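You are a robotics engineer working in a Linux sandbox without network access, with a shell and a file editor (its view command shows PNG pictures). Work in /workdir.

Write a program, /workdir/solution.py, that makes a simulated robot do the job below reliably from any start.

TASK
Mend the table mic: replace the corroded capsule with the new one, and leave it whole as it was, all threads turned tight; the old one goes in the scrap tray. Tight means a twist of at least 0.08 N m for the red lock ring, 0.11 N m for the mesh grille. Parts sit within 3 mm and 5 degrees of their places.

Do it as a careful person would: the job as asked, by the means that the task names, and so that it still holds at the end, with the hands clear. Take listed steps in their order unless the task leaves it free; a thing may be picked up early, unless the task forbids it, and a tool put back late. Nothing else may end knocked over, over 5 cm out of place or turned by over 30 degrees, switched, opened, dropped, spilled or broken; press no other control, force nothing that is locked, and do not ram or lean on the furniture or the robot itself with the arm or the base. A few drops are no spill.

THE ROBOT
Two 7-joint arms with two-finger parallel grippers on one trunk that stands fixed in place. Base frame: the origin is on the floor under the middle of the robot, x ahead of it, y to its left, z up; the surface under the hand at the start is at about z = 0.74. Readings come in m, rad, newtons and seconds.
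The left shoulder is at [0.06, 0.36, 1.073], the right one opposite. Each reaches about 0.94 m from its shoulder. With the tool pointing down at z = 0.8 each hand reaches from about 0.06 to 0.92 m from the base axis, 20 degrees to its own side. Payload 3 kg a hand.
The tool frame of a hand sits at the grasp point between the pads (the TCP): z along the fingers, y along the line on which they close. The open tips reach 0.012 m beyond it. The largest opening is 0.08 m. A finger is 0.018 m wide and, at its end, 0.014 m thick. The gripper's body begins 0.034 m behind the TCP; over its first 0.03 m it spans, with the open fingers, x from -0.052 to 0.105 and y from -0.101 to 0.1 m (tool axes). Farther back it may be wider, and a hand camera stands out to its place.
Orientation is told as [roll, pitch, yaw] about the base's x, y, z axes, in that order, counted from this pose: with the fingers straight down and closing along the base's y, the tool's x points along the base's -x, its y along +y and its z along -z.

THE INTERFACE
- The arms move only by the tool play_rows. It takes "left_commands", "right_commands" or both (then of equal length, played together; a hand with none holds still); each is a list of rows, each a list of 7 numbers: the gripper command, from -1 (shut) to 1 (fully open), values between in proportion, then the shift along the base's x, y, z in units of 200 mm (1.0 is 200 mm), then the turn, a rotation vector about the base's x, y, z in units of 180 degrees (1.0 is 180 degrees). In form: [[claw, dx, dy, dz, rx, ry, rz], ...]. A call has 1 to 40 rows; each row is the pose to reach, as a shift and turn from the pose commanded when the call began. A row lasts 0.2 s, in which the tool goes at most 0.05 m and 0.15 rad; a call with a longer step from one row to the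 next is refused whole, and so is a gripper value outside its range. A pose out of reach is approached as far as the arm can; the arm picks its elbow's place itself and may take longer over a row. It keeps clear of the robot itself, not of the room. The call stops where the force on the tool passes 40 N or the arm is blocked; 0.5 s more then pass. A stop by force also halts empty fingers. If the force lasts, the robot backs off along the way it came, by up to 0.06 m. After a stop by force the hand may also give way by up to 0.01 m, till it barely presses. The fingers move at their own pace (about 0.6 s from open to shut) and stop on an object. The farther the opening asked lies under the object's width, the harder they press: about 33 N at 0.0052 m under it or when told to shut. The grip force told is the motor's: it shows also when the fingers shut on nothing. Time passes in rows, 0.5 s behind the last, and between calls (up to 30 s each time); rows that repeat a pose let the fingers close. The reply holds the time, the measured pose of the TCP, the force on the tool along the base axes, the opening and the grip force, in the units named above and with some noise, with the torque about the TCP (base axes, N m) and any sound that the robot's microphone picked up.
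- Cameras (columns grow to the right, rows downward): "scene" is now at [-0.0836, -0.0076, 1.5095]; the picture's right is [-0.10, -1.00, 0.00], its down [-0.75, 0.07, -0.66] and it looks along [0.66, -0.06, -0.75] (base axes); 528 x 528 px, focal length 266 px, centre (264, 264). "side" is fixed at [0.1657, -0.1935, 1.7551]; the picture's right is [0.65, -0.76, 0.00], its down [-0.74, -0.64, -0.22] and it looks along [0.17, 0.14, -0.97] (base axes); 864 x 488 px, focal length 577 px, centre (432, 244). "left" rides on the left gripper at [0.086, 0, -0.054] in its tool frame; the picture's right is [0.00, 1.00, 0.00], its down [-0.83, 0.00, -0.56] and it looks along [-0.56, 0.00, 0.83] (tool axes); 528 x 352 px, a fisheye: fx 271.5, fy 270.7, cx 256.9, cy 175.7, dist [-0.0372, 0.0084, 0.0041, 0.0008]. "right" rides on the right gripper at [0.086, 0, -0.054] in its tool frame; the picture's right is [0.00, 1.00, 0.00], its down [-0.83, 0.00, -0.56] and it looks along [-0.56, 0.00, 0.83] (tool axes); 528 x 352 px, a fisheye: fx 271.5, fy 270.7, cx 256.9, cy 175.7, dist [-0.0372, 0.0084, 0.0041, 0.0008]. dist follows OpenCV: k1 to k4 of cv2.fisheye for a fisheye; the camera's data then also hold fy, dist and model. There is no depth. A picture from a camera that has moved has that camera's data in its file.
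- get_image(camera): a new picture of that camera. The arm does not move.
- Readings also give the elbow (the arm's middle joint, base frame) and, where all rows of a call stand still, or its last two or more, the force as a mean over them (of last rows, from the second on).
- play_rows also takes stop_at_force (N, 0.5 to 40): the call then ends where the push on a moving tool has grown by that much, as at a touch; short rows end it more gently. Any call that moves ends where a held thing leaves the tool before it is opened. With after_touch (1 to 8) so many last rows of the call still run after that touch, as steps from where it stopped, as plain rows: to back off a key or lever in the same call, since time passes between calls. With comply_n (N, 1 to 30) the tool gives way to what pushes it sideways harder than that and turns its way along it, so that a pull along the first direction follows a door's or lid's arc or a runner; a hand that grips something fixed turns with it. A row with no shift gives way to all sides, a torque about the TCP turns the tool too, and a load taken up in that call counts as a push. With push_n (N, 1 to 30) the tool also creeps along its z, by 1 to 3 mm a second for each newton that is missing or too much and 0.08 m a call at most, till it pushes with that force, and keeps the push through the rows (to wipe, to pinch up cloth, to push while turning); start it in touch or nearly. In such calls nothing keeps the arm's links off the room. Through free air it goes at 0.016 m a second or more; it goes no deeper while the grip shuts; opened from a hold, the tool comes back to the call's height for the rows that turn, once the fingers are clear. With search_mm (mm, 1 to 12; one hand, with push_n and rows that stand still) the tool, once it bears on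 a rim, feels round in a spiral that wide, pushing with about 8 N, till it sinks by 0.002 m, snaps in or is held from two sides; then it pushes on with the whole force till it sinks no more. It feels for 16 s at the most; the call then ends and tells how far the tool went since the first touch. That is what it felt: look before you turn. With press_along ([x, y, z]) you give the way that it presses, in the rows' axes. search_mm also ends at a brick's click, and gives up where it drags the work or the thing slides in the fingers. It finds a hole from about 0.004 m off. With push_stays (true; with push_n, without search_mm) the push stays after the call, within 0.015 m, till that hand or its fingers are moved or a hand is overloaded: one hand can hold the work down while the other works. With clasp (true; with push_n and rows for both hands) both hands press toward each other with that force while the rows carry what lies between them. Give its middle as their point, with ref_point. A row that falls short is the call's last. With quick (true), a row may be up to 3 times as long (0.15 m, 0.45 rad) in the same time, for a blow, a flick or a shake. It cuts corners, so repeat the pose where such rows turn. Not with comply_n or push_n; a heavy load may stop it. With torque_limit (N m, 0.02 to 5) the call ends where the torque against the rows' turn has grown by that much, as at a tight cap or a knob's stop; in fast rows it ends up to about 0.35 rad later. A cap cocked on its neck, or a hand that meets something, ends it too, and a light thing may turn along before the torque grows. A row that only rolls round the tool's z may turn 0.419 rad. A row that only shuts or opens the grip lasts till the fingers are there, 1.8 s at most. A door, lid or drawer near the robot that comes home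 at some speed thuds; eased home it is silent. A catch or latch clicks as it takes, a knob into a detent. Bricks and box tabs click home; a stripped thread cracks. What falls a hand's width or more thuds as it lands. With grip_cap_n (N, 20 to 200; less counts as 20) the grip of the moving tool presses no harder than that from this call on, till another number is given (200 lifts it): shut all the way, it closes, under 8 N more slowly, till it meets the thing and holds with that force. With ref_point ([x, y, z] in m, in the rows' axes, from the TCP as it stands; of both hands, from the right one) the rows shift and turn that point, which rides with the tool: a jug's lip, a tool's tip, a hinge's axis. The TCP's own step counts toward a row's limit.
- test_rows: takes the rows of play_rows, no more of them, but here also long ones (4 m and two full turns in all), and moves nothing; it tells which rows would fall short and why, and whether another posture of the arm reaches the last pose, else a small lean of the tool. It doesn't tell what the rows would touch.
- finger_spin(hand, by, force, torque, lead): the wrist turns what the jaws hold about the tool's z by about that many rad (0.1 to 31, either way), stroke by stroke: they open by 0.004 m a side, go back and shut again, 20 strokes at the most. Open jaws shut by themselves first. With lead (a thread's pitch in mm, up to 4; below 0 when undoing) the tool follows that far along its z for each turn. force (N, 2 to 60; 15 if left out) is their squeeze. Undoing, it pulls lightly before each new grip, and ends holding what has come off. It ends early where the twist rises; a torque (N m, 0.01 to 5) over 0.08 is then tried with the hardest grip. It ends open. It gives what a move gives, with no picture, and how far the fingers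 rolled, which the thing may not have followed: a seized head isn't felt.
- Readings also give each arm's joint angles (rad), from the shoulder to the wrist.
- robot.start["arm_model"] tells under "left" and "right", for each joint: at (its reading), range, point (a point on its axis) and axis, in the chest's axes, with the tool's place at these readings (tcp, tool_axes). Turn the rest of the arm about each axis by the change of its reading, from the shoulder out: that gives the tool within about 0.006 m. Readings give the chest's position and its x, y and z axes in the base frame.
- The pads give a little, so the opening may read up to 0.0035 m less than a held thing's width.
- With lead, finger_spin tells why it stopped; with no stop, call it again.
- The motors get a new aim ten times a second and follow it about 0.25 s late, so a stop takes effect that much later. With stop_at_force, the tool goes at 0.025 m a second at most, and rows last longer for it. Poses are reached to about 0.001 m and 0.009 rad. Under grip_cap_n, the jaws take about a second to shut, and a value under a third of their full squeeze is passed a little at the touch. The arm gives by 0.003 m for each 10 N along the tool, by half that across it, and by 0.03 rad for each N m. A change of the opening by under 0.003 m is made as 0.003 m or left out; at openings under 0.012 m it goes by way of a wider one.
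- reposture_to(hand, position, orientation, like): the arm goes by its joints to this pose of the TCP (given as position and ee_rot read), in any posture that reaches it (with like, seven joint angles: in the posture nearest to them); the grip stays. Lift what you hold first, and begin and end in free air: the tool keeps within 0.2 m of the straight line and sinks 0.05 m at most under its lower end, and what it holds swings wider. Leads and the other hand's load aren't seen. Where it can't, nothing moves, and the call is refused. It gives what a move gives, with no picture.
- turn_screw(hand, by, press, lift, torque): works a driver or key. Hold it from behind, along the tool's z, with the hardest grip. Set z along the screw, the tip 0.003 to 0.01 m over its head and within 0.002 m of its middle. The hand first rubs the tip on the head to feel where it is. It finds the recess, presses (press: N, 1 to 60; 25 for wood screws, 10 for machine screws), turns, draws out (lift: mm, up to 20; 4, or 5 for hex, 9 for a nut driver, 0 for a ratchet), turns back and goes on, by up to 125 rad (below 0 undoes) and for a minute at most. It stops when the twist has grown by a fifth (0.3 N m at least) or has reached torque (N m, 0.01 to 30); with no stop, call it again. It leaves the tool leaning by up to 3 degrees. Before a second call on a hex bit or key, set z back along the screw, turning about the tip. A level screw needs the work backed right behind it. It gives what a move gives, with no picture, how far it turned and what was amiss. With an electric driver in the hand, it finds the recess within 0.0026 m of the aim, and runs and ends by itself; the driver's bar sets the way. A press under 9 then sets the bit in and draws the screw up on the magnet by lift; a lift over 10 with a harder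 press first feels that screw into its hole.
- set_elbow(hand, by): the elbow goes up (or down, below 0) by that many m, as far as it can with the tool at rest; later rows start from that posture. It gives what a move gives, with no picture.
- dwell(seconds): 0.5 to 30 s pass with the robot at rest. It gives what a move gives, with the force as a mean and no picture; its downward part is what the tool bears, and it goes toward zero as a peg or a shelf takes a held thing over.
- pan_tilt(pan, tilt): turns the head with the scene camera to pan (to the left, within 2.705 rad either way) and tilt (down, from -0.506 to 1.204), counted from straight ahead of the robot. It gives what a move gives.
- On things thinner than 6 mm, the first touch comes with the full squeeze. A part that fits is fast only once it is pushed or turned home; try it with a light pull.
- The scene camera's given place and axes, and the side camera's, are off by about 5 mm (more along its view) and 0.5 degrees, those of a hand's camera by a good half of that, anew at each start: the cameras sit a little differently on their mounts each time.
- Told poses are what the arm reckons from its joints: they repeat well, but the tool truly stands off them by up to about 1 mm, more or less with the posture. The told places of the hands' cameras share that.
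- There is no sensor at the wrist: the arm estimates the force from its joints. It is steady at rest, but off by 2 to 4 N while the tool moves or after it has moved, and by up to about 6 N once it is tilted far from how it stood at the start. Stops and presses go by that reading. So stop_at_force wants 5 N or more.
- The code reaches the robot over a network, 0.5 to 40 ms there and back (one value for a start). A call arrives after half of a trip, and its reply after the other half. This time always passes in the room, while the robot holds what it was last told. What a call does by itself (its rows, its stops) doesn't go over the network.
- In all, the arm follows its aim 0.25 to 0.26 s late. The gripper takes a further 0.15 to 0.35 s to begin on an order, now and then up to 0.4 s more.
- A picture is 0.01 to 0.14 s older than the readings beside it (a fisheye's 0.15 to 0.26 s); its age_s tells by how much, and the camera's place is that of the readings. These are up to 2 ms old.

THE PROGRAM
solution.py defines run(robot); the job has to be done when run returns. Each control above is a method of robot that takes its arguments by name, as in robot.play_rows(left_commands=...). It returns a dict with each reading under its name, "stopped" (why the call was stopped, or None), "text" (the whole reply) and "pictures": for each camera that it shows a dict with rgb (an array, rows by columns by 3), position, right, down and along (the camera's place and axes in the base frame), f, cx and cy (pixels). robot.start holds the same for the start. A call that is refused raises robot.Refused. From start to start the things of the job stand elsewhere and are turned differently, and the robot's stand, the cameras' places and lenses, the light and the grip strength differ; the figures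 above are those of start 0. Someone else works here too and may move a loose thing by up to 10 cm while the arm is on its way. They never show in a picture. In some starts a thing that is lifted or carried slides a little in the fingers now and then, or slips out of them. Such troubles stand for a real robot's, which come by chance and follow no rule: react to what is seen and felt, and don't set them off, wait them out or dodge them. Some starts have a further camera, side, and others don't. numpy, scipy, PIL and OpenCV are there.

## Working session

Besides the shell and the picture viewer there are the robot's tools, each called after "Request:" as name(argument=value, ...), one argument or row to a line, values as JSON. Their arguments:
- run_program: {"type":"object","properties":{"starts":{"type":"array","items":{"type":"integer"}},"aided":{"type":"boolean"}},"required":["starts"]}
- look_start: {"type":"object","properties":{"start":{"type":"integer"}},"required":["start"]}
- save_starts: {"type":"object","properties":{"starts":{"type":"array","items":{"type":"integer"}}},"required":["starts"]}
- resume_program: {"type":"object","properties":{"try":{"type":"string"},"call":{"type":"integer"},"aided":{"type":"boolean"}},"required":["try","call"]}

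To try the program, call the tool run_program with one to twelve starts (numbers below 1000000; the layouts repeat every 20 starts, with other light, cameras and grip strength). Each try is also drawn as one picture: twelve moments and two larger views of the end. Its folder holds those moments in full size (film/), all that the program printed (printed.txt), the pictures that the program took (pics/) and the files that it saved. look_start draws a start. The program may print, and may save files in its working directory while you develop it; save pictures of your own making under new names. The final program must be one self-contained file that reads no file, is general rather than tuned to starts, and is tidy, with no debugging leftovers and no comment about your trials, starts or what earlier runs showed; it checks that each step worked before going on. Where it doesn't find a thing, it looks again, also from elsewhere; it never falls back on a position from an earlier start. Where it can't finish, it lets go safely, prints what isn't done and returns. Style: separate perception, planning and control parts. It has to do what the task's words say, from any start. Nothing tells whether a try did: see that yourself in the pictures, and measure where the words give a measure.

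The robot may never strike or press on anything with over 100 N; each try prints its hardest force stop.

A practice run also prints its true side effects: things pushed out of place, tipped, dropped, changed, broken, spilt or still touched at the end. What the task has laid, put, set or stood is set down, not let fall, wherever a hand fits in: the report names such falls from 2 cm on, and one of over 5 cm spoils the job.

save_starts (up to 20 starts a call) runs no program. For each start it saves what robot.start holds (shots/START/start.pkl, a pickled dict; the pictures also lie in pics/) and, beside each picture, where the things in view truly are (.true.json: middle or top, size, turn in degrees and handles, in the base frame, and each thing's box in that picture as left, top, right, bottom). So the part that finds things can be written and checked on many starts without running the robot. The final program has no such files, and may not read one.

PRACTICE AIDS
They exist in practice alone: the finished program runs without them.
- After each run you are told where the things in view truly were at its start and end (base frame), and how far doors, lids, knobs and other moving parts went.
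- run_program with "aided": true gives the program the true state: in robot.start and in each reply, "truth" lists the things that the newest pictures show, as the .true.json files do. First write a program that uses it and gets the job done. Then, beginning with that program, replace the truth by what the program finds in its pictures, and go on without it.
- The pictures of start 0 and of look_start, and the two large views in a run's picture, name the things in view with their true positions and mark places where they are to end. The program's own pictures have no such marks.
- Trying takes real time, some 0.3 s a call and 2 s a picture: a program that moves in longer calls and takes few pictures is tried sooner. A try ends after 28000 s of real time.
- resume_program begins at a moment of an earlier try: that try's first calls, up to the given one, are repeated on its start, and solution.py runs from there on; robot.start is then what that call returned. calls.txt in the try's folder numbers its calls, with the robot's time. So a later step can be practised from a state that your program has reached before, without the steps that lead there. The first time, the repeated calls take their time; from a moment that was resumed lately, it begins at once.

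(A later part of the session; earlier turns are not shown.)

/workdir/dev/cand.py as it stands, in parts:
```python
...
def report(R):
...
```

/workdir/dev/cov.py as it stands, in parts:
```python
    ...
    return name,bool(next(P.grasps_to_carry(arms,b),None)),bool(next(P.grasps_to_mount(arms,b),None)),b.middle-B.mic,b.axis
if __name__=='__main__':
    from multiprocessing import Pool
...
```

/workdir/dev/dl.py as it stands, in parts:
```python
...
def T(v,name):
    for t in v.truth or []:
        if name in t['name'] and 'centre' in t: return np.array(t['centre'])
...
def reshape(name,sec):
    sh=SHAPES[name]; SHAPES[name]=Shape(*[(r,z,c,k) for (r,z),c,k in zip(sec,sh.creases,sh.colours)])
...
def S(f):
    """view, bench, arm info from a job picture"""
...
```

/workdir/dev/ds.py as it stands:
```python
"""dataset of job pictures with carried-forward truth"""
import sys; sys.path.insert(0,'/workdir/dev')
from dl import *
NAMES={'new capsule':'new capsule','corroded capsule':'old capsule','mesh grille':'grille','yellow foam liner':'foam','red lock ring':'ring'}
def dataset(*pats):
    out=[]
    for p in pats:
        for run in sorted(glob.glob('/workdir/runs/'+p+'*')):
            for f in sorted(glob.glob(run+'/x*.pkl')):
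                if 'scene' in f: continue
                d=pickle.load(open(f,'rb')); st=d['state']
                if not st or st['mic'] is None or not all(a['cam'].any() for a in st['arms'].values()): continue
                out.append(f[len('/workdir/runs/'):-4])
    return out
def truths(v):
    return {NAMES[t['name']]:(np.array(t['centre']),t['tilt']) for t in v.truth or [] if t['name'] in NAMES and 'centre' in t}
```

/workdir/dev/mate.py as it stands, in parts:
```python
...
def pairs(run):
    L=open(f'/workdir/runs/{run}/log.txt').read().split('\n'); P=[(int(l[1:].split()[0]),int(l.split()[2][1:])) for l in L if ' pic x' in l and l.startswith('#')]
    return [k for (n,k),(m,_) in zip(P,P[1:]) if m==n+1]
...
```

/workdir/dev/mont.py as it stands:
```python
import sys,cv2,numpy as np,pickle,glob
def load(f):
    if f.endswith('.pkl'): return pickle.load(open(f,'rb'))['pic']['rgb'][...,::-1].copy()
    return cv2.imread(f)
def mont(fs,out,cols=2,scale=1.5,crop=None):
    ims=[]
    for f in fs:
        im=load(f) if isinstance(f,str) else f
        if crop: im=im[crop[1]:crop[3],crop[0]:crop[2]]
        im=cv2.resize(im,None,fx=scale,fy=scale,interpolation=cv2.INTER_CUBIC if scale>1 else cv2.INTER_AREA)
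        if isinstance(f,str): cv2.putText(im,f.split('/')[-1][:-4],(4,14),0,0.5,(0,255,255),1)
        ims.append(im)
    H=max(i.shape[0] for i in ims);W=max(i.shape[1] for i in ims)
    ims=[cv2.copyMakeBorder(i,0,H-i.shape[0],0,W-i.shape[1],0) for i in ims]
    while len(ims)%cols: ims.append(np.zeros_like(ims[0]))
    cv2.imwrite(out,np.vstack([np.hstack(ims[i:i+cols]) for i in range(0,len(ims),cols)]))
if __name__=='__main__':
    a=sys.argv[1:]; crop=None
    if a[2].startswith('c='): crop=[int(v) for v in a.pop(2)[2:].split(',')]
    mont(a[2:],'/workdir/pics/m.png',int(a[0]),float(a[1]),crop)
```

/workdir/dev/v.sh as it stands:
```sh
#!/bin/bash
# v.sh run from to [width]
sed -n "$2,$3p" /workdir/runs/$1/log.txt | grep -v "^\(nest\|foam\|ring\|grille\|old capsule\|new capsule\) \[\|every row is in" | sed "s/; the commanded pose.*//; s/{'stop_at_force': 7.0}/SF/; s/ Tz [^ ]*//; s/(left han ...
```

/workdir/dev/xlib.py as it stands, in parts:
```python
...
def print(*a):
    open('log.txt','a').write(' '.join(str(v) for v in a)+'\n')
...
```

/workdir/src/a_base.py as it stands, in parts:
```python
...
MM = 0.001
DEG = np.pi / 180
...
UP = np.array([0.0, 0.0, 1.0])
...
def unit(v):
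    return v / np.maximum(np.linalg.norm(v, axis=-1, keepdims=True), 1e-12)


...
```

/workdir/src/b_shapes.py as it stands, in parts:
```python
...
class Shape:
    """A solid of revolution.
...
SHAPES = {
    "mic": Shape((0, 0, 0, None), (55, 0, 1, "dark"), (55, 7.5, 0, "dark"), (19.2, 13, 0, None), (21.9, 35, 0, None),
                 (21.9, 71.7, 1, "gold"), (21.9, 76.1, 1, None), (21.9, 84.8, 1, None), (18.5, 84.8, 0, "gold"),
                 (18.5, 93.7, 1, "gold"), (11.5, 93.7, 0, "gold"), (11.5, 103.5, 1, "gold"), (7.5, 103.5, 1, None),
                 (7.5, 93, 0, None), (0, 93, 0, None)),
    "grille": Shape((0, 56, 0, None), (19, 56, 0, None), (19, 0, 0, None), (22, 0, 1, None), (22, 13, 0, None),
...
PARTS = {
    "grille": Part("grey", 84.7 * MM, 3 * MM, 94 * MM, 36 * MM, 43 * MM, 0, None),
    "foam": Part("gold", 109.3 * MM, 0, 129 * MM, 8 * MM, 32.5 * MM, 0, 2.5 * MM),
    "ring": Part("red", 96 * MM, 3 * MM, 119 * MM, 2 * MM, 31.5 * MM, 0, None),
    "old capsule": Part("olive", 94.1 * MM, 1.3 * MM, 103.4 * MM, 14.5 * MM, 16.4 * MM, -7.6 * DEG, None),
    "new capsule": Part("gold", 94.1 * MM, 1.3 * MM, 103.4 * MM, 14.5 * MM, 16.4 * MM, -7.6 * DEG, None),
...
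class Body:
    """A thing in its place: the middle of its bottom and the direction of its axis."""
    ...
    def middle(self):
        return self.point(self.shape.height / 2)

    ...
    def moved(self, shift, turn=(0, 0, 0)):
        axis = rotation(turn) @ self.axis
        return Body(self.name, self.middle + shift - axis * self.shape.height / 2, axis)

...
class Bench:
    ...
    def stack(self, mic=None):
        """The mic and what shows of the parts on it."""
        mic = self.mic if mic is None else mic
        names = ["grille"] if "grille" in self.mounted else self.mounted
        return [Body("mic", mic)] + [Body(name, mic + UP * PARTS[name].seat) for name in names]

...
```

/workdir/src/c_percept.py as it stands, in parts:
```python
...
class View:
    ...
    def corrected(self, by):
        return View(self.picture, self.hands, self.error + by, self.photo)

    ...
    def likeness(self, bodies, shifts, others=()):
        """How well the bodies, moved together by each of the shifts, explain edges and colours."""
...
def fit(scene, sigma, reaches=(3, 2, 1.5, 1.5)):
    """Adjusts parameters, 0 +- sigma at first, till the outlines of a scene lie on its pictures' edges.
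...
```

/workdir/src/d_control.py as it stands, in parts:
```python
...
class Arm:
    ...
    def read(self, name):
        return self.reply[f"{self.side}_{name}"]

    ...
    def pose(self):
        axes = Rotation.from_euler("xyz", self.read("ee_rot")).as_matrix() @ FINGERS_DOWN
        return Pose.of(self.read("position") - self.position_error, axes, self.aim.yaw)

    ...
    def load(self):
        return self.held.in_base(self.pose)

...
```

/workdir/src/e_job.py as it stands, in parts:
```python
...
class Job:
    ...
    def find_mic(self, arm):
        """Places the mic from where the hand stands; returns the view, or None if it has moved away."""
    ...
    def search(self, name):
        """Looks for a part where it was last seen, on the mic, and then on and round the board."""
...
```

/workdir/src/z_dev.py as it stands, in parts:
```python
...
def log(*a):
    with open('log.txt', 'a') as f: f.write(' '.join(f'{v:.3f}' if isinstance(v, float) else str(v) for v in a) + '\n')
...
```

```bash
cd /workdir; sed -n 1,57p runs/033_start206/log.txt | grep "calibration\|^mic\|T table"; echo; grep -H "^calibration" runs/03[13]*/log.txt | sed 's/runs.//; s/.log.txt:calibration//' | awk '{print}' | cut -c1-130
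```

```text
      T table mic [0.52, -0.195, 0.8] yaw -90.0 tilt 0
mic 0.537 0.778 [-0.001  0.001  0.001]
mic 0.702 0.649 [ 0.    -0.    -0.002]
mic 0.596 0.852 [ 0.    -0.001 -0.003]
mic 0.504 0.683 [ 0.001  0.001 -0.002]
mic 0.467 0.725 [-0.     0.    -0.003]
mic 0.584 0.790 [ 0.002 -0.     0.001]
calibration [-0.359  3.033 -1.212 -3.095 -3.117 -2.365] [ 0.519 -0.194  0.749] 0.788 0.271
mic 0.580 0.773 [-0.     0.001 -0.002]
mic 0.611 0.774 [ 0.    -0.     0.002]
mic 0.590 0.768 [ 0.    -0.001 -0.001]
mic 0.545 0.724 [-0.    -0.001 -0.   ]
mic 0.488 0.737 [-0.001 -0.    -0.   ]
mic 0.512 0.788 [-0.    -0.    -0.002]
calibration [ 1.343  6.438 -3.261 -7.717  3.003  3.082] [ 0.519 -0.196  0.754] 0.842 0.379

031_start180 [ 0.285  0.607  0.022 -4.537 -0.062  6.133] [ 0.32  -0.146  0.749] 0.791 0.329
031_start180 [-2.812  0.627 -4.021 -0.048  4.96  -0.258] [ 0.321 -0.144  0.749] 0.818 0.188
031_start181 [-0.312  0.534 -1.008 -1.245  3.559 -0.339] [ 0.419 -0.046  0.748] 0.785 0.176
031_start181 [-0.17  -3.423 -3.459 -2.047  2.834  0.332] [ 0.42  -0.045  0.749] 0.826 0.146
031_start182 [-2.062  3.306 -5.056  0.407 -3.302 -0.907] [ 0.32  -0.144  0.748] 0.822 0.392
031_start182 [ 2.843  0.397  2.459  2.964  6.883 -2.242] [ 0.32  -0.147  0.751] 0.824 0.430
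031_start183 [ 2.077 -0.157  1.61  -3.096  1.599  1.123] [0.32  0.005 0.749] 0.783 0.169
031_start183 [ 2.444  0.104 -7.579  2.689  4.513 -2.472] [0.319 0.004 0.749] 0.800 0.141
031_start184 [-1.254  0.257 -5.93  -0.312  2.127  1.425] [ 0.47  -0.146  0.749] 0.813 0.310
031_start184 [-1.243 -0.318 -7.503  1.939  4.014 -0.099] [ 0.471 -0.144  0.75 ] 0.847 0.166
031_start185 [ 2.293 -1.619  5.469 -1.995 -3.908  2.785] [ 0.419 -0.146  0.749] 0.811 0.194
031_start185 [-0.419  1.682 -2.479 -9.702  0.715  2.866] [ 0.42  -0.146  0.749] 0.832 0.247
031_start186 [ 2.155 -0.212  0.628 -5.825  1.081 -0.744] [ 0.521 -0.195  0.749] 0.834 0.196
031_start186 [ 0.107 -0.964  6.511  1.454 -4.202 -1.517] [ 0.519 -0.195  0.747] 0.814 0.175
031_start187 [ 0.995  0.301  7.485 -1.97   1.78   1.989] [ 0.32  -0.196  0.749] 0.815 0.121
031_start187 [ 1.526  0.346  8.855 -2.137  5.944  1.845] [ 0.321 -0.194  0.75 ] 0.801 0.198
031_start188 [-1.941  2.495  3.188  1.18   0.51  -0.475] [ 0.321 -0.095  0.749] 0.821 0.271
031_start188 [-1.465  0.452  1.894 -0.435  7.234 -1.471] [ 0.319 -0.095  0.75 ] 0.845 0.298
031_start189 [-0.725 -1.271  2.115 -1.93  -0.532  1.419] [ 0.47  -0.044  0.749] 0.804 0.223
031_start189 [-1.298 -0.44  -3.229 -4.382 -1.311 -4.102] [ 0.469 -0.045  0.749] 0.830 0.227
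031_start190 [ 2.686  1.899  5.003  4.522 -2.249 -1.363] [0.371 0.004 0.748] 0.825 0.253
031_start190 [-2.614 -3.973  2.613 -2.662  1.009  0.615] [0.37  0.006 0.749] 0.819 0.090
031_start191 [ 1.432  2.179  2.571 -1.085 -0.198  0.204] [0.469 0.006 0.748] 0.813 0.232
031_start191 [-0.771 -0.57  -2.43   5.085  0.688  2.136] [0.47  0.005 0.749] 0.817 0.237
033_start200 [ 0.251 -0.757 -5.835 -4.036  4.628  2.302] [ 0.319 -0.146  0.749] 0.780 0.261
033_start200 [-0.863  1.505  2.12  -0.492  5.146  3.604] [ 0.321 -0.144  0.749] 0.852 0.247
033_start201 [-1.529 -1.253  6.865  1.128  6.76   4.427] [ 0.421 -0.044  0.749] 0.853 0.131
033_start201 [ 1.437  2.25  -6.024  0.608  2.805  0.704] [ 0.42  -0.044  0.749] 0.851 0.126
033_start202 [-2.243  4.196  1.726 -0.683  2.44   1.445] [ 0.321 -0.145  0.748] 0.763 0.326
033_start202 [-1.74  -0.921 -4.402 -1.943  0.777 -3.951] [ 0.319 -0.145  0.748] 0.844 0.167
033_start203 [ 2.333 -1.107 -7.52  -0.93  -3.078 -1.46 ] [0.321 0.006 0.748] 0.818 0.214
033_start203 [ 2.342 -0.258  3.451 -3.603 -0.284  1.554] [0.319 0.005 0.749] 0.843 0.209
033_start204 [-3.726 -1.887 -9.237 -5.486 -4.826  1.999] [ 0.469 -0.145  0.749] 0.807 0.317
033_start204 [-0.038  0.015  0.149 -3.539  2.801 -0.995] [ 0.471 -0.145  0.749] 0.805 0.157
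033_start205 [-1.097 -0.408 -2.417 -1.375  5.013  1.652] [ 0.421 -0.144  0.748] 0.772 0.357
033_start205 [-1.919  1.237 -2.529 -3.933  4.46  -2.871] [ 0.42  -0.145  0.75 ] 0.811 0.439
033_start206 [-0.359  3.033 -1.212 -3.095 -3.117 -2.365] [ 0.519 -0.194  0.749] 0.788 0.271
033_start206 [ 1.343  6.438 -3.261 -7.717  3.003  3.082] [ 0.519 -0.196  0.754] 0.842 0.379
033_start207 [-0.321 -0.551  6.377 -3.979 -1.069  0.133] [ 0.319 -0.195  0.749] 0.817 0.235
033_start207 [-1.9    1.386  0.242 -6.529  6.219 -0.622] [ 0.321 -0.196  0.749] 0.812 0.196
033_start208 [-0.58   2.211 -2.927  0.85   5.408 -3.762] [ 0.32  -0.096  0.75 ] 0.764 0.563
033_start208 [ 0.336 -2.131  2.488 -2.259  3.673  1.531] [ 0.32  -0.094  0.75 ] 0.853 0.288
033_start209 [ 2.039 -1.314 -3.687  2.204  0.957 -1.59 ] [ 0.471 -0.046  0.749] 0.821 0.085
033_start209 [-0.259 -1.138  0.168 -1.357  5.992 -2.752] [ 0.469 -0.045  0.749] 0.825 0.061
033_start210 [-1.988  0.487  0.767  0.101  5.221 -0.617] [0.369 0.004 0.749] 0.821 0.127
033_start210 [-0.658  0.548 -2.458 -0.205  2.884 -0.582] [0.37  0.004 0.748] 0.827 0.238
033_start211 [ 3.253  1.789 -2.899 -2.113  1.999 -0.015] [0.47  0.006 0.749] 0.795 0.350
033_start211 [  0.428  -1.006   1.112 -11.704   0.052  -0.641] [0.47  0.004 0.749] 0.846 0.212
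```

```bash
cd /workdir; n=$(grep -n "old capsule slipped" runs/033_start205/log.txt | tail -1 | cut -d: -f1); dev/v.sh 033_start205 $((n+36)) $((n+175)) 110 | grep -v "SF \[\|pic x" | cut -c1-75 | head -75; sed -n 84,198p src/b_shapes.py | grep -n "def " ; sed -n 262,342p src/b_shapes.py
```

```text
#170 284.8 l 7 [0.5435, -0.0743, 0.8896] [-0.2, 20.1, -0.2] F [0.21, -0.16,
===== scrap []
#173 289.0 l 7 [0.5299, 0.0124, 0.853] [0.1, 0.2, 0.0] F [0.29, -0.34, 0.01
#174 290.1 l 1 [0.5299, 0.0124, 0.8531] [0.1, 0.2, 0.0] F [0.0, -0.58, 0.64
#177 293.7 l 3 [0.5299, 0.0124, 0.8531] [0.1, 0.2, 0.0] F [-0.01, -0.52, 0.
#178 296.4 l 11 [0.5288, 0.0121, 0.7978] [0.1, -0.3, 0.1] F [-0.3, -0.1, 0.
#179 297.8 l 1 [0.5288, 0.012, 0.7979] [0.1, -0.3, 0.1] F [-0.25, -0.24, 0.
#180 299.9 l 8 [0.5291, 0.012, 0.9233] [0.0, -0.2, 0.2] F [-0.7, 0.6, -0.1]
#182 303.0 l 12 [0.3712, -0.2423, 0.9236] [29.9, 0.1, -0.1] F [-0.74, -0.28
      T mesh grille [0.372, -0.242, 0.909] yaw -2.0 tilt 0
#185 304.5 l 3 [0.3712, -0.2422, 0.9235] [29.9, 0.1, -0.1] F [-0.83, -0.16,
#186 306.2 l 6 [0.3718, -0.2429, 0.8158] [29.9, 0.1, -0.1] F [-0.5, -0.2, 0
#189 311.8 l 1 [0.3722, -0.2422, 0.7982] [30.0, 0.0, 0.1] F [-0.76, -0.31, 
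#190 313.5 l 6 [0.3722, -0.2424, 0.8531] [30.0, 0.0, 0.1] F [0.02, -0.26, 1
      T mesh grille [0.373, -0.241, 0.783] yaw -2.0 tilt 0
!!!!! the grille had to be moved out of the way
#192 316.0 l 1 [0.3722, -0.2424, 0.8529] [30.0, 0.0, 0.1] F [0.44, -0.12, 1
#194 317.3 l 4 [0.3724, -0.2426, 0.9082] [29.9, 0.1, 0.1] F [-0.2, 0.0, 0.4
#196 322.6 l 24 [0.4184, 0.5091, 1.0942] [0.0, -0.3, 0.0] F [-0.08, 0.53, 0
#197 323.7 l 1 [0.4185, 0.5091, 1.0942] [0.0, -0.3, 0.0] F [0.15, 0.11, 0.6
===== scrap []
#199 328.6 l 21 [0.5298, -0.0745, 0.8186] [-117.0, -0.1, 0.0] F [-0.42, -0.
#200 329.7 l 1 [0.5297, -0.0745, 0.8186] [-117.0, -0.1, 0.0] F [-0.82, -0.0
#203 331.9 l 3 [0.5297, -0.0745, 0.8186] [-116.9, -0.1, 0.0] F [-0.84, -0.0
#204 334.6 l 11 [0.5288, -0.0746, 0.7642] [-116.9, -0.1, 0.0] F [-0.8, 0.2,
#205 336.2 l 1 [0.5289, -0.0746, 0.7642] [-116.9, -0.1, 0.1] F [-0.53, 0.21
#206 338.3 l 8 [0.5286, -0.0744, 0.8904] [-117.0, -0.1, 0.0] F [0.3, -0.3, 
!!!!! no pose for the next step is within reach
#207 339.0 l 1 [0.5288, -0.0745, 0.8903] [-117.0, -0.1, 0.0] F [0.3, -0.37,
#209 341.1 l 7 [0.529, 0.0376, 0.8903] [-119.9, 0.0, 0.0] F [-0.76, 0.13, 0
      T corroded capsule [0.529, 0.038, 0.887] yaw 66.0 tilt 95
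#212 342.7 l 3 [0.529, 0.0375, 0.8903] [-119.9, 0.0, 0.0] F [-0.66, -0.28, 
#213 344.4 l 6 [0.5297, 0.037, 0.7832] [-119.9, 0.0, 0.0] F [0.2, -0.1, 0.0
#216 349.8 l 1 [0.5295, 0.0377, 0.7635] [-119.8, 0.1, 0.0] F [-1.11, 0.09, 
#217 351.5 l 6 [0.5287, 0.0371, 0.8183] [-119.9, 0.0, 0.0] F [-0.03, -0.03,
      T corroded capsule [0.53, 0.04, 0.76] yaw 69.0 tilt 98
#220 356.8 l 22 [0.4189, 0.5097, 1.0949] [0.0, -0.1, 0.3] F [-0.96, 0.23, 0
#221 358.1 l 1 [0.4189, 0.5096, 1.0949] [0.0, -0.1, 0.3] F [-0.99, -0.05, 0
===== scrap []
#223 362.5 l 19 [0.524, 0.0421, 0.8186] [-28.6, -0.1, 0.0] F [-0.21, 0.18, 
#224 364.3 l 1 [0.5241, 0.042, 0.8186] [-28.6, -0.1, 0.0] F [-0.38, 0.55, 0
#227 366.4 l 3 [0.5251, 0.0423, 0.8186] [-28.1, -0.1, 0.0] F [-0.36, 0.31, 
#228 369.1 l 11 [0.525, 0.0426, 0.7636] [-28.1, -0.1, 0.0] F [-0.3, 0.4, 0.
#229 370.3 l 1 [0.5252, 0.0416, 0.7635] [-28.1, -0.1, 0.0] F [-0.43, 0.39, 
#230 372.4 l 8 [0.525, 0.0424, 0.8888] [-28.1, 0.0, 0.0] F [0.2, -0.5, 0.3]
!!!!! no pose for the next step is within reach
#231 373.1 l 1 [0.5249, 0.0424, 0.8893] [-28.1, -0.1, 0.0] F [0.6, -0.1, 0.
#233 374.4 l 3 [0.524, 0.0402, 0.8891] [-30.1, -0.1, 0.0] F [0.18, 0.17, 0.
      T corroded capsule [0.529, 0.038, 0.885] yaw 67.0 tilt 98
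#236 375.7 l 3 [0.524, 0.0402, 0.8891] [-30.1, -0.1, 0.0] F [0.19, 0.08, 0.
#237 377.4 l 6 [0.5249, 0.0404, 0.7817] [-30.1, 0.1, 0.0] F [-0.1, 0.2, 0.6
#240 382.3 l 1 [0.5241, 0.0404, 0.7635] [-30.1, 0.1, 0.0] F [-0.14, 0.49, 0
#241 384.0 l 6 [0.5244, 0.0408, 0.8183] [-30.1, 0.1, 0.0] F [-0.47, 0.42, 0
      T corroded capsule [0.529, 0.038, 0.76] yaw 67.0 tilt 98
#244 389.2 l 21 [0.419, 0.5099, 1.0948] [0.0, 0.2, 0.1] F [-0.05, 0.26, 0.7
#245 390.7 l 1 [0.419, 0.5098, 1.0949] [0.0, 0.2, 0.1] F [-0.02, 0.11, 0.92
===== scrap []
#247 395.1 l 19 [0.5234, 0.0408, 0.8189] [-29.8, 0.1, -0.3] F [-0.09, 0.3, 
#248 396.8 l 1 [0.5234, 0.0409, 0.8189] [-29.7, 0.1, -0.3] F [-0.29, 0.61, 
#251 398.9 l 3 [0.5233, 0.0409, 0.819] [-30.3, -0.4, 0.0] F [-0.41, 0.43, 0
#252 401.8 l 12 [0.5233, 0.0413, 0.7634] [-30.2, 0.1, 0.1] F [0.1, 0.3, 0.6
#253 402.9 l 1 [0.5233, 0.0413, 0.7634] [-30.2, 0.1, 0.1] F [0.31, 0.54, 0.
#254 405.0 l 8 [0.5235, 0.0411, 0.8881] [-30.3, 0.2, 0.1] F [-0.5, 0.4, 0.4
!!!!! no pose for the next step is within reach
#255 405.7 l 1 [0.5237, 0.0412, 0.8884] [-30.3, 0.1, 0.0] F [-0.7, 0.3, 0.6
#257 407.0 l 3 [0.5239, 0.0402, 0.8895] [-29.8, 0.1, 0.0] F [-0.53, 0.43, 0
      T corroded capsule [0.53, 0.037, 0.886] yaw 68.0 tilt 98
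#260 408.3 l 3 [0.5239, 0.0403, 0.8895] [-29.8, 0.2, 0.0] F [-0.53, 0.42, 0
#261 410.0 l 6 [0.5246, 0.0409, 0.7815] [-29.8, 0.1, 0.1] F [0.6, 0.5, 0.5]
#264 415.1 l 1 [0.524, 0.0408, 0.7632] [-30.2, 0.2, 0.1] F [-0.79, 1.12, 0.
#265 416.8 l 6 [0.524, 0.0405, 0.8179] [-30.2, 0.0, 0.0] F [-0.62, 0.23, -0
      T corroded capsule [0.53, 0.037, 0.76] yaw 67.0 tilt 98
#268 421.9 l 21 [0.4187, 0.5096, 1.0951] [-0.2, -0.4, 0.0] F [-0.17, 1.04, 
#269 423.3 l 1 [0.4187, 0.5095, 1.0952] [-0.2, -0.4, 0.0] F [-0.01, 0.94, -
===== scrap []
4:    def __init__(self, name, base, axis=UP):
9:    def middle(self):
13:    def stands(self):
17:    def is_upside_down(self):
21:    def lowest(self):
25:    def point(self, height):
28:    def rests_like(self, other):
32:    def moved(self, shift, turn=(0, 0, 0)):
36:    def in_tool(self, pose):
39:    def in_base(self, pose):
42:    def cloud(self):
45:    def distance(self, points):
51:    def polar(self, points):
56:    def hides(self, points, eye):
68:    def _frame(self, eye):
73:    def outline(self, eye, spacing):
78:        def facing(segment, angle):
100:    def skin(self, eye, spacing):
    """A level rectangle: its middle, the heading of its short sides, and its half sizes."""

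    def __init__(self, centre, heading, half):
        self.centre, self.heading, self.half = np.array(centre, float), heading, np.array(half)
        self.axes = rotation(UP * heading)[:, :2]

    def local(self, points):
        return (points - self.centre) @ self.axes

    def margin(self, points):
        """How far inside the edge points are; negative outside."""
        return (self.half - np.abs(self.local(points))).min(-1)

    def grid(self, step, margin):
        x, y = (np.linspace(-h, h, int(2 * h / step) + 1) for h in self.half - margin)
        return self.centre + np.array(list(itertools.product(x, y))) @ self.axes.T


class Bench:
    """What is known of the table top."""

    BOARD_THICKNESS = 9 * MM
    TRAY_HALF, TRAY_RIM, TRAY_FLOOR = np.array([40, 50]) * MM, 22 * MM, 4 * MM

    def __init__(self, board):
        self.board, self.tray, self.mic = board, None, None
        self.mounted = ["old capsule", "ring", "foam", "grille"]
        self.loose = {}

    def ground(self, points, doubt=0.0):
        """The height of what things at these points rest on; within the doubt, the higher one."""
        height = self.board.centre[2] - self.BOARD_THICKNESS * (self.board.margin(points) < -doubt)
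        if self.tray:
            height = height + self.TRAY_FLOOR * (self.tray.margin(points) > -doubt)
        if self.mic is not None:
            height = height + np.interp(apart(points, self.mic) - doubt / 4, *SHAPES["mic"].section[3:1:-1].T, right=0)
        return height

    def before_leaflet(self, points):
        """How far points are before, over or beside the slanted leaflet that stands behind the board."""
        height, local = points[..., 2] - self.board.centre[2], self.board.local(points)
        ahead = self.board.half[0] + 0.035 + 0.5 * height - local[..., 0]
        return np.max([0.9 * ahead, height - 0.27, np.abs(local[..., 1]) - 0.22], axis=0)

    def is_in_tray(self, name):
        return name in self.loose and self.tray.margin(self.loose[name].middle) > 8 * MM

    def takes(self, name):
        """Whether the next place on the mic is this part's."""
        if not self.mounted:
            return name.endswith("capsule")
        return [name] == ASSEMBLY[len(self.mounted):][:1]

    def seated(self, name, raised=0.0):
        return Body(name, self.mic + UP * (PARTS[name].seat + raised))

    def stack(self, mic=None):
        """The mic and what shows of the parts on it."""
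        mic = self.mic if mic is None else mic
        names = ["grille"] if "grille" in self.mounted else self.mounted
        return [Body("mic", mic)] + [Body(name, mic + UP * PARTS[name].seat) for name in names]

    def top(self):
        """The height of the mic with what is on it."""
        return max(body.point(body.shape.height)[2] for body in self.stack(self.board.centre))

    def hover_place(self):
        """Where the bottom of a part waits over the mic."""
        return np.r_[self.mic[:2], self.top() + 12 * MM]

    def tray_cloud(self):
        points = self.tray.grid(3 * MM, 0) if self.tray else np.zeros((0, 3))
        if self.tray:
            points = points[self.tray.margin(points) < 7 * MM][::2]
            points[:, 2] = self.board.centre[2] + self.TRAY_RIM
        return points

    def bodies(self, but=None):
        return ([] if self.mic is None else self.stack()) + [b for b in self.loose.values() if b.name != but]
```

```bash
cd /workdir; sed -n 29,57p runs/033_start206/log.txt | grep "^#.* l [0-9]" | cut -c1-80; cd dev; cat > t2.py <<'E'
from dl import *
import re
def views_of(run,side):
    L=open(f'/workdir/runs/{run}/log.txt').read().split('\n'); i=L.index(f"===== calibrate ['{side}']"); xs=[]
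    for l in L[i+1:]:
        if l.startswith('calibration'): break
        m=re.search(r'pic (x\d+)',l)
        if m: xs.append(m[1])
    return xs[-5:]
def cal2(views,mics,bench,wob=0.4):
    system = np.vstack([np.hstack([np.eye(3), -view.axes]) for view in views])
    first = np.linalg.lstsq(system, np.concatenate(mics), rcond=None)[0]
    mic, error = first[:3], np.r_[first[3:], 0, 0, 0]
    wobble = [0.15 * MM if abs(view.hands[0].pose.angles[1]) < 5 * DEG else wob * MM for view in views]
    def scene(x):
        return [(view.corrected(error + x[:6] + np.r_[own, 0, 0, 0]), bench.stack(mic + x[6:9]), ())
                for view, own in zip(views, x[9:].reshape(-1, 3))]
    out=[]
    for hd in (3*MM,0.01*MM):
        sigma = [3 * MM] * 3 + [0.3 * DEG] * 3 + [3 * MM] * 2+[hd] + list(np.repeat(wobble, 3))
        x, share = fit(scene, sigma, (3, 2, 2, 1.5, 1.5))
        error,mic=error+x[:6],mic+x[6:9]
        out.append((error*1000,mic,share,np.abs(x[9:]).max()*1000))
        drop=UP*(0.749-mic[2]); mic=mic+drop; error=error+np.r_[drop@views[1].axes,0,0,0]
    return out
def one(a):
    run,side=a
    vs=[S(run+'/'+x) for x in views_of(run,side)]
    views=[v for v,B in vs]; mics=[find_mic(v,B) for v,B in vs]; B=vs[-1][1]
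    t=T(views[0],'table mic')
    o=cal2(views,mics,B)
    return f"{run} {side[0]} pitch {[int(np.degrees(v.hands[0].pose.angles[1])) for v in (views[0],views[-1])]} "+' | '.join(f"{e[:3].round(1)} {((m-[t[0],t[1],0.749])*1000).round(1)} {s:.2f} {w:.2f}" for e,m,s,w in o)
if __name__=='__main__':
    from multiprocessing import Pool
    runs=['033_start206','031_start186','031_start182','033_start205','033_start208','033_start211','031_start187','033_start204']
    with Pool(2) as p: print('\n'.join(p.map(one,[(r,s) for r in runs for s in ('right','left')])))
E
python3 t2.py
```

```text
#24 36.5 l 19 [0.5396, -0.072, 1.0567] [-0.2, 20.1, 0.0] F [0.06, -0.52, 0.41] T
#27 39.5 l 10 [0.5037, -0.1901, 0.9705] [-41.3, 8.2, 0.0] F [1.26, 0.15, 0.05] T
#30 42.7 l 11 [0.5125, -0.1927, 0.9543] [13.1, -0.1, -0.2] F [-0.84, 0.11, 0.55]
#33 47.5 l 18 [0.5147, -0.1989, 0.9543] [-95.9, 0.0, 0.2] F [-0.18, -0.24, 0.54]
#36 52.1 l 18 [0.5169, -0.1897, 0.9539] [155.1, -0.2, 0.1] F [0.29, 0.42, 1.04] 
#39 54.3 l 5 [0.5502, -0.2079, 0.9645] [155.2, 0.0, 0.0] F [0.28, -0.73, 1.16] T
#42 61.8 l 30 [0.42, 0.5097, 1.0987] [0.0, 0.1, -0.3] F [0.22, -0.55, 0.01] Tz 0
033_start206 r pitch [24, -25] [-0.4  3.  -1.2] [-0.8  0.6 -0.2] 0.79 0.27 | [-0.3  3.1 -1.4] [-0.8  0.6 -0. ] 0.79 0.32
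033_start206 l pitch [8, 0] [ 1.3  6.4 -3.3] [-1.2 -0.6  5. ] 0.84 0.38 | [1.4 3.5 0.9] [-1.2 -0.6  0. ] 0.84 0.15
031_start186 r pitch [24, -24] [ 2.2 -0.2  0.6] [0.9 0.4 0.2] 0.83 0.20 | [ 2.1 -0.4  0.7] [0.9 0.4 0. ] 0.83 0.19
031_start186 l pitch [8, 0] [ 0.1 -1.   6.5] [-1.   0.5 -1.6] 0.81 0.18 | [ 0.2 -0.   5.2] [-1.   0.5 -0. ] 0.81 0.12
031_start182 r pitch [24, -24] [-2.1  3.3 -5.1] [ 0.1  0.6 -1. ] 0.82 0.39 | [-2.   3.8 -5.8] [ 0.1  0.6 -0. ] 0.82 0.40
031_start182 l pitch [24, -24] [2.8 0.4 2.5] [ 0.4 -1.7  1.5] 0.82 0.43 | [ 2.6 -0.5  3.7] [ 0.4 -1.6  0. ] 0.82 0.65
033_start205 r pitch [25, -25] [-1.1 -0.4 -2.4] [ 0.6  0.6 -0.7] 0.77 0.36 | [-1.2 -0.  -3. ] [ 0.6  0.6 -0. ] 0.77 0.35
033_start205 l pitch [25, -16] [-1.9  1.2 -2.5] [-0.5  0.1  1. ] 0.81 0.44 | [-2.1  0.6 -1.8] [-0.5  0.2  0. ] 0.81 0.47
033_start208 r pitch [24, -24] [-0.6  2.2 -2.9] [ 0.5 -1.   1. ] 0.76 0.56 | [-0.8  1.7 -2.2] [ 0.5 -1.   0. ] 0.77 0.55
033_start208 l pitch [24, -24] [ 0.3 -2.1  2.5] [0.2 1.2 0.6] 0.85 0.29 | [ 0.3 -2.5  2.9] [0.2 1.2 0. ] 0.85 0.38
033_start211 r pitch [25, -25] [ 3.3  1.8 -2.9] [-0.2  0.9 -0.3] 0.79 0.35 | [ 3.2  1.9 -3.2] [-0.2  0.9 -0. ] 0.79 0.34
033_start211 l pitch [24, -25] [ 0.4 -1.   1.1] [-0.4 -0.7 -0.1] 0.85 0.21 | [ 0.4 -1.1  1. ] [-0.4 -0.7  0. ] 0.85 0.21
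031_start187 r pitch [25, -24] [1.  0.3 7.5] [ 0.1 -0.7 -0.1] 0.81 0.12 | [1.  0.3 7.4] [ 0.1 -0.7 -0. ] 0.82 0.13
031_start187 l pitch [16, -8] [1.5 0.3 8.9] [0.7 0.8 1.2] 0.80 0.20 | [ 1.4 -0.3  9.8] [0.7 0.8 0. ] 0.80 0.29
033_start204 r pitch [25, -25] [-3.7 -1.9 -9.2] [-1.  -0.5  0.1] 0.81 0.32 | [-3.6 -2.  -9.2] [-1.  -0.5  0. ] 0.81 0.31
033_start204 l pitch [16, -8] [-0.   0.   0.1] [1.1 0.4 0.1] 0.80 0.16 | [-0.2 -0.1  0.2] [1.1 0.4 0. ] 0.81 0.12
```

```bash
cd /workdir; sed -n 150,198p src/b_shapes.py; cd dev; cat > t3.py <<'E'
from dl import *
import re
def pairs(part='grille'):
    out=[]
    for f in sorted(glob.glob('/workdir/runs/0[23]*/log.txt')):
        run=f.split('/')[-2]
        if run<'024': continue
        step='';xs=[];first=True
        for l in open(f):
            if l.startswith('====='): step=l; first=True
            m=re.search(r'pic (x\d+)',l)
            if m: xs.append(m[1])
            if l.startswith('mating') and part in step and first: out.append((run,xs[-2],xs[-1])); first=False
    return out
def variant(k):
    c13=1 if k>=1 else 0; bead=1 if k>=2 else 0
    SHAPES['grille']=Shape((0, 56, 0, None), (19, 56, 0, None), (19, 0, 0, None), (22, 0, 1, None), (22, 13, c13, None),
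                    (21.5, 13.1, 0, "grey"), (21.5, 56.3, bead, "grey"), (22.2, 57.5, 0, "grey"), (22.2, 58.4, 0, "grey"),
                    (19, 62.6, 0, "grey"), (14, 65.8, 0, "grey"), (7, 67.9, 0, "grey"), (0, 68.5, 0, None))
def one(p):
    run,xa,xb=p
    try: a,B=S(run+'/'+xa); b,_=S(run+'/'+xb)
    except Exception as e: return None
    t=T(a,'grille'); t=T(b,'grille') if t is None else t
    if t is None: return None
    body=a.load; slide=t[2]-body.middle[2]; res=[]
    pinch=a.hands[0].pose.axes[:,1]; side=unit(np.cross(pinch,UP))
    for k in range(3):
        variant(k); bd=Body('grille',body.base,body.axis); st=B.stack()
        zs=np.arange(-22,22.1,0.8)*MM+slide
        sh=np.array([z*UP+u*side*MM+w*pinch*MM for z in zs for u in np.arange(-2.4,2.5,0.8) for w in (-0.7,0,0.7)])
        maps=[v.likeness([bd.moved(UP*slide)],sh-UP*slide,st).reshape(len(zs),-1,3).max(2) for v in (a,b)]
        maps2=[v.likeness([bd.moved(UP*(slide+14*MM))],sh-UP*(slide+14*MM),st).reshape(len(zs),-1,3).max(2) for v in (a,b)]
        maps3=[v.likeness([bd.moved(UP*(slide-14*MM))],sh-UP*(slide-14*MM),st).reshape(len(zs),-1,3).max(2) for v in (a,b)]
        f=lambda m:np.sqrt(cv2.dilate(m[0],np.ones((7,5)))*m[1]).max(1)
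        d=zs-slide
        good=f(maps)[np.abs(d)<3*MM].max()
        res.append((good,f(maps2)[d>6*MM].max()/good,f(maps3)[d<-6*MM].max()/good))
    return run,slide*1000,np.array(res)
if __name__=='__main__':
    from multiprocessing import Pool
    P=pairs(); print(len(P))
    with Pool(2) as p: R=[r for r in p.map(one,P) if r]
    A=np.array([r[2] for r in R])
    print('mean',A.mean(0)); print('max',A.max(0)); print('min',A.min(0))
    for r in R:
        if abs(r[1])>4: print(r[0],round(r[1]),r[2].ravel())
E
time python3 t3.py
```

```text
    def _frame(self, eye):
        offset = eye - self.base
        front = unit(offset - self.axis * (offset @ self.axis) + 1e-9 * np.array([1.0, 2.0, 3.0]))
        return front, np.cross(self.axis, front), offset @ front, offset @ self.axis

    def outline(self, eye, spacing):
        """Points and tangents on the creases and the silhouette, seen from the eye."""
        shape, (front, side, eye_out, eye_up) = self.shape, self._frame(eye)
        points, tangents = [], []

        def facing(segment, angle):
            (r, h), (nr, nh) = shape.section[segment], shape.normals[segment]
            return nr * (eye_out * np.cos(angle) - r) + nh * (eye_up - h) > 0

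        for i, ((r, h), (nr, nh)) in enumerate(zip(shape.section, shape.normals)):
            if i and r:
                angle = np.linspace(0, TURN, int(max(12, TURN * r / spacing)), endpoint=False)
                before, after = facing(i - 1, angle), facing(i, angle)
                angle = angle[before | after if shape.creases[i] else before != after][:, None]
                points.append(self.point(h) + r * (np.cos(angle) * front + np.sin(angle) * side))
                tangents.append(np.cos(angle) * side - np.sin(angle) * front)
            cosine = (r - nh * (eye_up - h) / nr) / eye_out if nr > 0.1 else 2
            count = int(shape.lengths[i] / spacing + 0.5)
            if abs(cosine) < 1 and count:
                run = shape.section[i + 1] - shape.section[i]
                along = shape.section[i] + run * (np.arange(count)[:, None] + 0.5) / count
                for sine in np.sqrt(1 - cosine ** 2) * np.array([1, -1]):
                    frame = np.array([cosine * front + sine * side, self.axis])
                    points.append(self.base + along @ frame)
                    tangents.append(np.tile(unit(run @ frame), (count, 1)))
        return np.vstack(points), np.vstack(tangents)

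    def skin(self, eye, spacing):
        """Points on the coloured faces that are turned to the eye, and their colours."""
        shape, (front, side, _, _) = self.shape, self._frame(eye)
        points, colours = [], []
        for i, colour in enumerate(shape.colours[:-1]):
            count = int(shape.lengths[i] / spacing + 0.7) if colour else 0
            for share in (np.arange(count) + 0.5) / max(count, 1):
                r, h = shape.section[i] + share * (shape.section[i + 1] - shape.section[i])
                angle = np.linspace(0, TURN, int(TURN * r / spacing) + 1, endpoint=False)[:, None]
                out = np.cos(angle) * front + np.sin(angle) * side
                ring = self.point(h) + r * out
                normal = shape.normals[i, 0] * out + shape.normals[i, 1] * self.axis
                points.append(ring[(unit(eye - ring) * normal).sum(1) > 0.3])
                colours += [colour] * len(points[-1])
        return np.vstack(points), np.array(colours)

38
mean [[0.52 0.93 0.75]
 [0.51 0.75 0.71]
 [0.52 0.71 0.64]]
max [[0.6  1.13 0.88]
 [0.57 0.85 0.77]
 [0.58 0.87 0.71]]
min [[0.44 0.6  0.67]
 [0.41 0.55 0.65]
 [0.4  0.53 0.59]]
033_start204 -16 [0.51 0.94 0.76 0.51 0.78 0.7  0.52 0.7  0.63]
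real	0m8.825s
user	0m15.846s
sys	0m0.690s
```

```bash
cd /workdir/dev; ls; cat fm.py; cat onm.py; cat cand.py
```

```text
cal_100_left.npy
cal_100_right.npy
cal_101_left.npy
cal_101_right.npy
cal_103_left.npy
cal_103_right.npy
cal_107_left.npy
cal_107_right.npy
cal_114_left.npy
cal_114_right.npy
cam2.npy
cand.py
cov.py
cov_after.txt
cov_before.txt
dl.py
ds.py
e1.py
e10.py
e11.py
e2.py
e3.py
e4.py
e5.py
e6.py
e7.py
e8.py
e9.py
ed.py
fit0.py
fit1.py
fm.py
inh.py
inject.py
l2.sh
l3.sh
lay.py
lg.sh
mate.py
mont.py
onm.py
p11.py
p12.py
p13.py
p14.py
p15.py
p16.py
p17.py
p18.py
p19.py
p20.py
pl.py
prof.py
res1.py
res2.py
res3.py
res4.py
t1.py
t2.py
t3.py
t4.py
tq.sh
v.sh
xlib.py
import sys; sys.path.insert(0,'/workdir/dev')
from ds import *
def one(f):
    v,B=S(f); m=T(v,'table mic')
    if m is None: return None
    foot=np.r_[m[:2],0.749]
    vis=v.shows(Body('mic',foot).cloud()).mean()
    others=[v.load] if v.load else []
    del NOTES[:]; r=find_mic(v,B,others); n=NOTES[-1]
    return f,vis,v.pixel_size(foot)*1000,n[1],n[2],None if r is None else apart(r,foot)*1000
if __name__=='__main__':
    from multiprocessing import Pool
    with Pool(2) as p: R=[r for r in p.map(one,dataset(*sys.argv[1:]),8) if r]
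    ok=[r for r in R if r[5] is not None]
    print(len(R),'found',len(ok),'lik pct',np.percentile([r[3] for r in ok],[0,2,10,50]),'share',np.percentile([r[4] for r in ok],[0,2,10,50]),'err',np.percentile([r[5] for r in ok],[50,90,99,100]))
    for r in R:
        if (r[5] is None and r[1]>0.6) or (r[5] or 0)>4: print(r[0],np.round([x if x is not None else -1 for x in r[1:]],2))
import sys; sys.path.insert(0,'/workdir/dev')
from ds import *
import time
def cases(run):
    out=[]; k=None; step=''; n={}
    for l in open(run+'/log.txt'):
        if l.startswith('====='): step=l
        if ' pic x' in l: k=l.split()[2]
        if l.startswith(('on mic','fallen on mic')) and 'search' in step:
            name=[p for p in PARTS if p in l][0]; n[name]=n.get(name,0)+1
            if n[name]<=6: out.append((os.path.basename(run)+'/'+k,name))
    return out
def one(a):
    f,name=a; v,B=S(f)
    if name in B.mounted: B.mounted.remove(name)
    m=find_mic(v,B)
    if m is None: return f'{f} nomic'
    B.mic=m; t=time.process_time(); find_on_mic(v,B,name); n=NOTES[-1]; tr=truths(v).get(name)
    on=tr is not None and tr[0][2]>0.82
    return f'{f[4:]} {name} {n[2]:.2f} {n[3].round(1)} {n[4]:.0f} {time.process_time()-t:.1f}s '+(f'TRUE {((tr[0]-B.seated(name).middle)*1000).round(1)} {tr[1]}' if on else '')
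if __name__=='__main__':
    from multiprocessing import Pool
    jobs=[c for p in sys.argv[1:] for r in sorted(glob.glob('/workdir/runs/'+p+'*')) for c in cases(r)]
    with Pool(2) as p:
        for s in p.map(one,jobs): print(s)
import sys; sys.path.insert(0,'/workdir/dev')
from ds import *
def one(a):
    f,tr=a
    v,B=S(f); out=[]
    held={x['held'][0] for x in pickle.load(open(v.file,'rb'))['state']['arms'].values() if x['held']}
    if v.load: v.hands.append(v.load)
    for name in PARTS:
        if name in B.mounted or name in held or name not in tr: continue
        if tr[name][0][2]>0.8 and name in B.loose: continue
        keep=dict(B.loose); B.loose={k:b for k,b in keep.items() if k!=name}
        del LAST[:]; find_thing(v,B,name); B.loose=keep
        c,tilt=tr[name]; vis=v.shows(Body(name,c-UP*SHAPES[name].height/2).cloud(),B.bodies(but=name)).mean()
        cs=[]
        for b,m in (LAST[0][0] if LAST else []):
            cs.append((m,np.linalg.norm(b.middle-c)*1000,np.degrees(angle_between(b.axis,UP))-tilt))
        out.append((f,name,vis,v.pixel_size(c)*1000,tilt,np.array(cs).reshape(-1,3)))
    return out
def report(R):
    for name in PARTS:
        rs=[r for r in R if r[1]==name]; good=[];bad=[];miss=[];rest=[]
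        for f,_,vis,px,tilt,cs in rs:
            b=cs[cs[:,0].argmax()] if len(cs) else (0,0,0)
            if b[0]>1 and b[1]>15: bad.append((f[4:],round(b[0],1),round(b[1])))
            elif b[0]>1 and abs(b[2])>40: rest.append((f[4:],round(b[0],1),round(px,2),tilt,round(b[2])))
            elif b[0]>1: good.append(b[0])
            elif vis>0.85 and px<1.1: miss.append((f[4:],round(b[0],1),round(px,2),tilt))
        print(name,len(rs),'good',len(good),np.percentile(good,[5,50]).round(1) if good else '','FALSE',len(bad),bad[:6],'REST',len(rest),rest[:8],'MISS',len(miss),miss[:8],sep=' ')
if __name__=='__main__':
    from multiprocessing import Pool
    jobs=[]; run=None
    for f in dataset(*sys.argv[1:]):
        if f[:12]!=run: run=f[:12]; tr={}
        d=pickle.load(open('/workdir/runs/'+f+'.pkl','rb')); v=type('v',(),{'truth':d['truth']}); tr={**tr,**truths(v)}; jobs.append((f,tr))
    with Pool(2) as p: R=sum(p.map(one,jobs,4),[])
    pickle.dump(R,open('/tmp/cand.pkl','wb')); print(len(jobs),len(R)); report(R)
```

```bash
cd /workdir/dev; cat ds.py; cat > t5.py <<'E'
import sys,os
import cand, t3
from cand import *
k=int(os.environ['VAR'])
t3.variant(k); assert t3.SHAPES is cand.SHAPES
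cand.PARTS={'grille':PARTS['grille']}
if __name__=='__main__':
    from multiprocessing import Pool
    jobs=[]; run=None
    for f in dataset(*sys.argv[1:]):
        if f[:12]!=run: run=f[:12]; tr={}
        d=pickle.load(open('/workdir/runs/'+f+'.pkl','rb')); v=type('v',(),{'truth':d['truth']}); tr={**tr,**truths(v)}; jobs.append((f,tr))
    with Pool(2) as p: R=sum(p.map(one,jobs,4),[])
    print(k,len(jobs),len(R)); cand.report(R)
    wrong=[max([c[0] for c in r[5] if c[1]>15],default=0) for r in R]; print('wrong pct',np.percentile(wrong,[50,90,99,100]))
E
for k in 0 1 2; do VAR=$k timeout 550 python3 t5.py 031 027_start17 > /tmp/t5_$k.txt 2>&1; cat /tmp/t5_$k.txt; done
```

```text
"""dataset of job pictures with carried-forward truth"""
import sys; sys.path.insert(0,'/workdir/dev')
from dl import *
NAMES={'new capsule':'new capsule','corroded capsule':'old capsule','mesh grille':'grille','yellow foam liner':'foam','red lock ring':'ring'}
def dataset(*pats):
    out=[]
    for p in pats:
        for run in sorted(glob.glob('/workdir/runs/'+p+'*')):
            for f in sorted(glob.glob(run+'/x*.pkl')):
                if 'scene' in f: continue
                d=pickle.load(open(f,'rb')); st=d['state']
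                if not st or st['mic'] is None or not all(a['cam'].any() for a in st['arms'].values()): continue
                out.append(f[len('/workdir/runs/'):-4])
    return out
def truths(v):
    return {NAMES[t['name']]:(np.array(t['centre']),t['tilt']) for t in v.truth or [] if t['name'] in NAMES and 'centre' in t}
0 1056 832
grille 832 good 421 [1.2 1.7] FALSE 91 [('start180/x022_left', np.float64(1.6), 23), ('start181/x021_left', np.float64(1.1), 24), ('start181/x040_right', np.float64(1.1), 129), ('start182/x022_left', np.float64(1.4), 24), ('start182/x048_right', np.float64(1.4), 41), ('start182/x049_right', np.float64(1.3), 30)] REST 15 [('start180/x021_left', np.float64(1.1), np.float64(0.83), 0, 180), ('start183/x019_left', np.float64(1.1), np.float64(1.16), 0, 180), ('start183/x027_left', np.float64(1.5), np.float64(1.14), 0, 180), ('start184/x035_left', np.float64(1.2), np.float64(0.8), 0, 180), ('start186/x038_right', np.float64(1.4), np.float64(0.71), 0, 180), ('start187/x038_right', np.float64(1.4), np.float64(0.72), 0, 180), ('start189/x051_left', np.float64(1.3), np.float64(0.94), 0, 180), ('start170/x047_left', np.float64(1.1), np.float64(0.94), 0, 90)] MISS 16 [('start182/x037_right', np.float64(0.7), np.float64(0.87), 0), ('start182/x038_right', np.float64(0.6), np.float64(0.87), 0), ('start182/x040_right', np.float64(0.6), np.float64(0.88), 0), ('start186/x039_right', np.float64(0.9), np.float64(0.93), 0), ('start186/x040_right', np.float64(0.7), np.float64(0.92), 0), ('start187/x021_left', np.float64(0.5), np.float64(0.52), 0), ('start187/x039_right', np.float64(0.8), np.float64(0.91), 0), ('start187/x040_right', np.float64(0.7), np.float64(0.91), 0)]
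wrong pct [0.88 1.31 1.6  1.88]
Still running in the background as job /tmp/bash_jobs.1000/54d5e2446c33 (pid 9002).
```

```bash
cd /workdir/dev; for k in 0 1 2; do sed 's/np.float64//g' /tmp/t5_$k.txt | sed -E 's/\[\(.start[^]]*\]//g'; done
```

```text
0 1056 832
grille 832 good 421 [1.2 1.7] FALSE 91  REST 15  MISS 16 
wrong pct [0.88 1.31 1.6  1.88]
1 1056 832
grille 832 good 442 [1.1 1.5] FALSE 42  REST 19  MISS 16 
wrong pct [0.8  1.14 1.38 1.81]
2 1056 832
grille 832 good 461 [1.1 1.6] FALSE 32  REST 12  MISS 18 
wrong pct [0.78 1.11 1.34 1.89]
```

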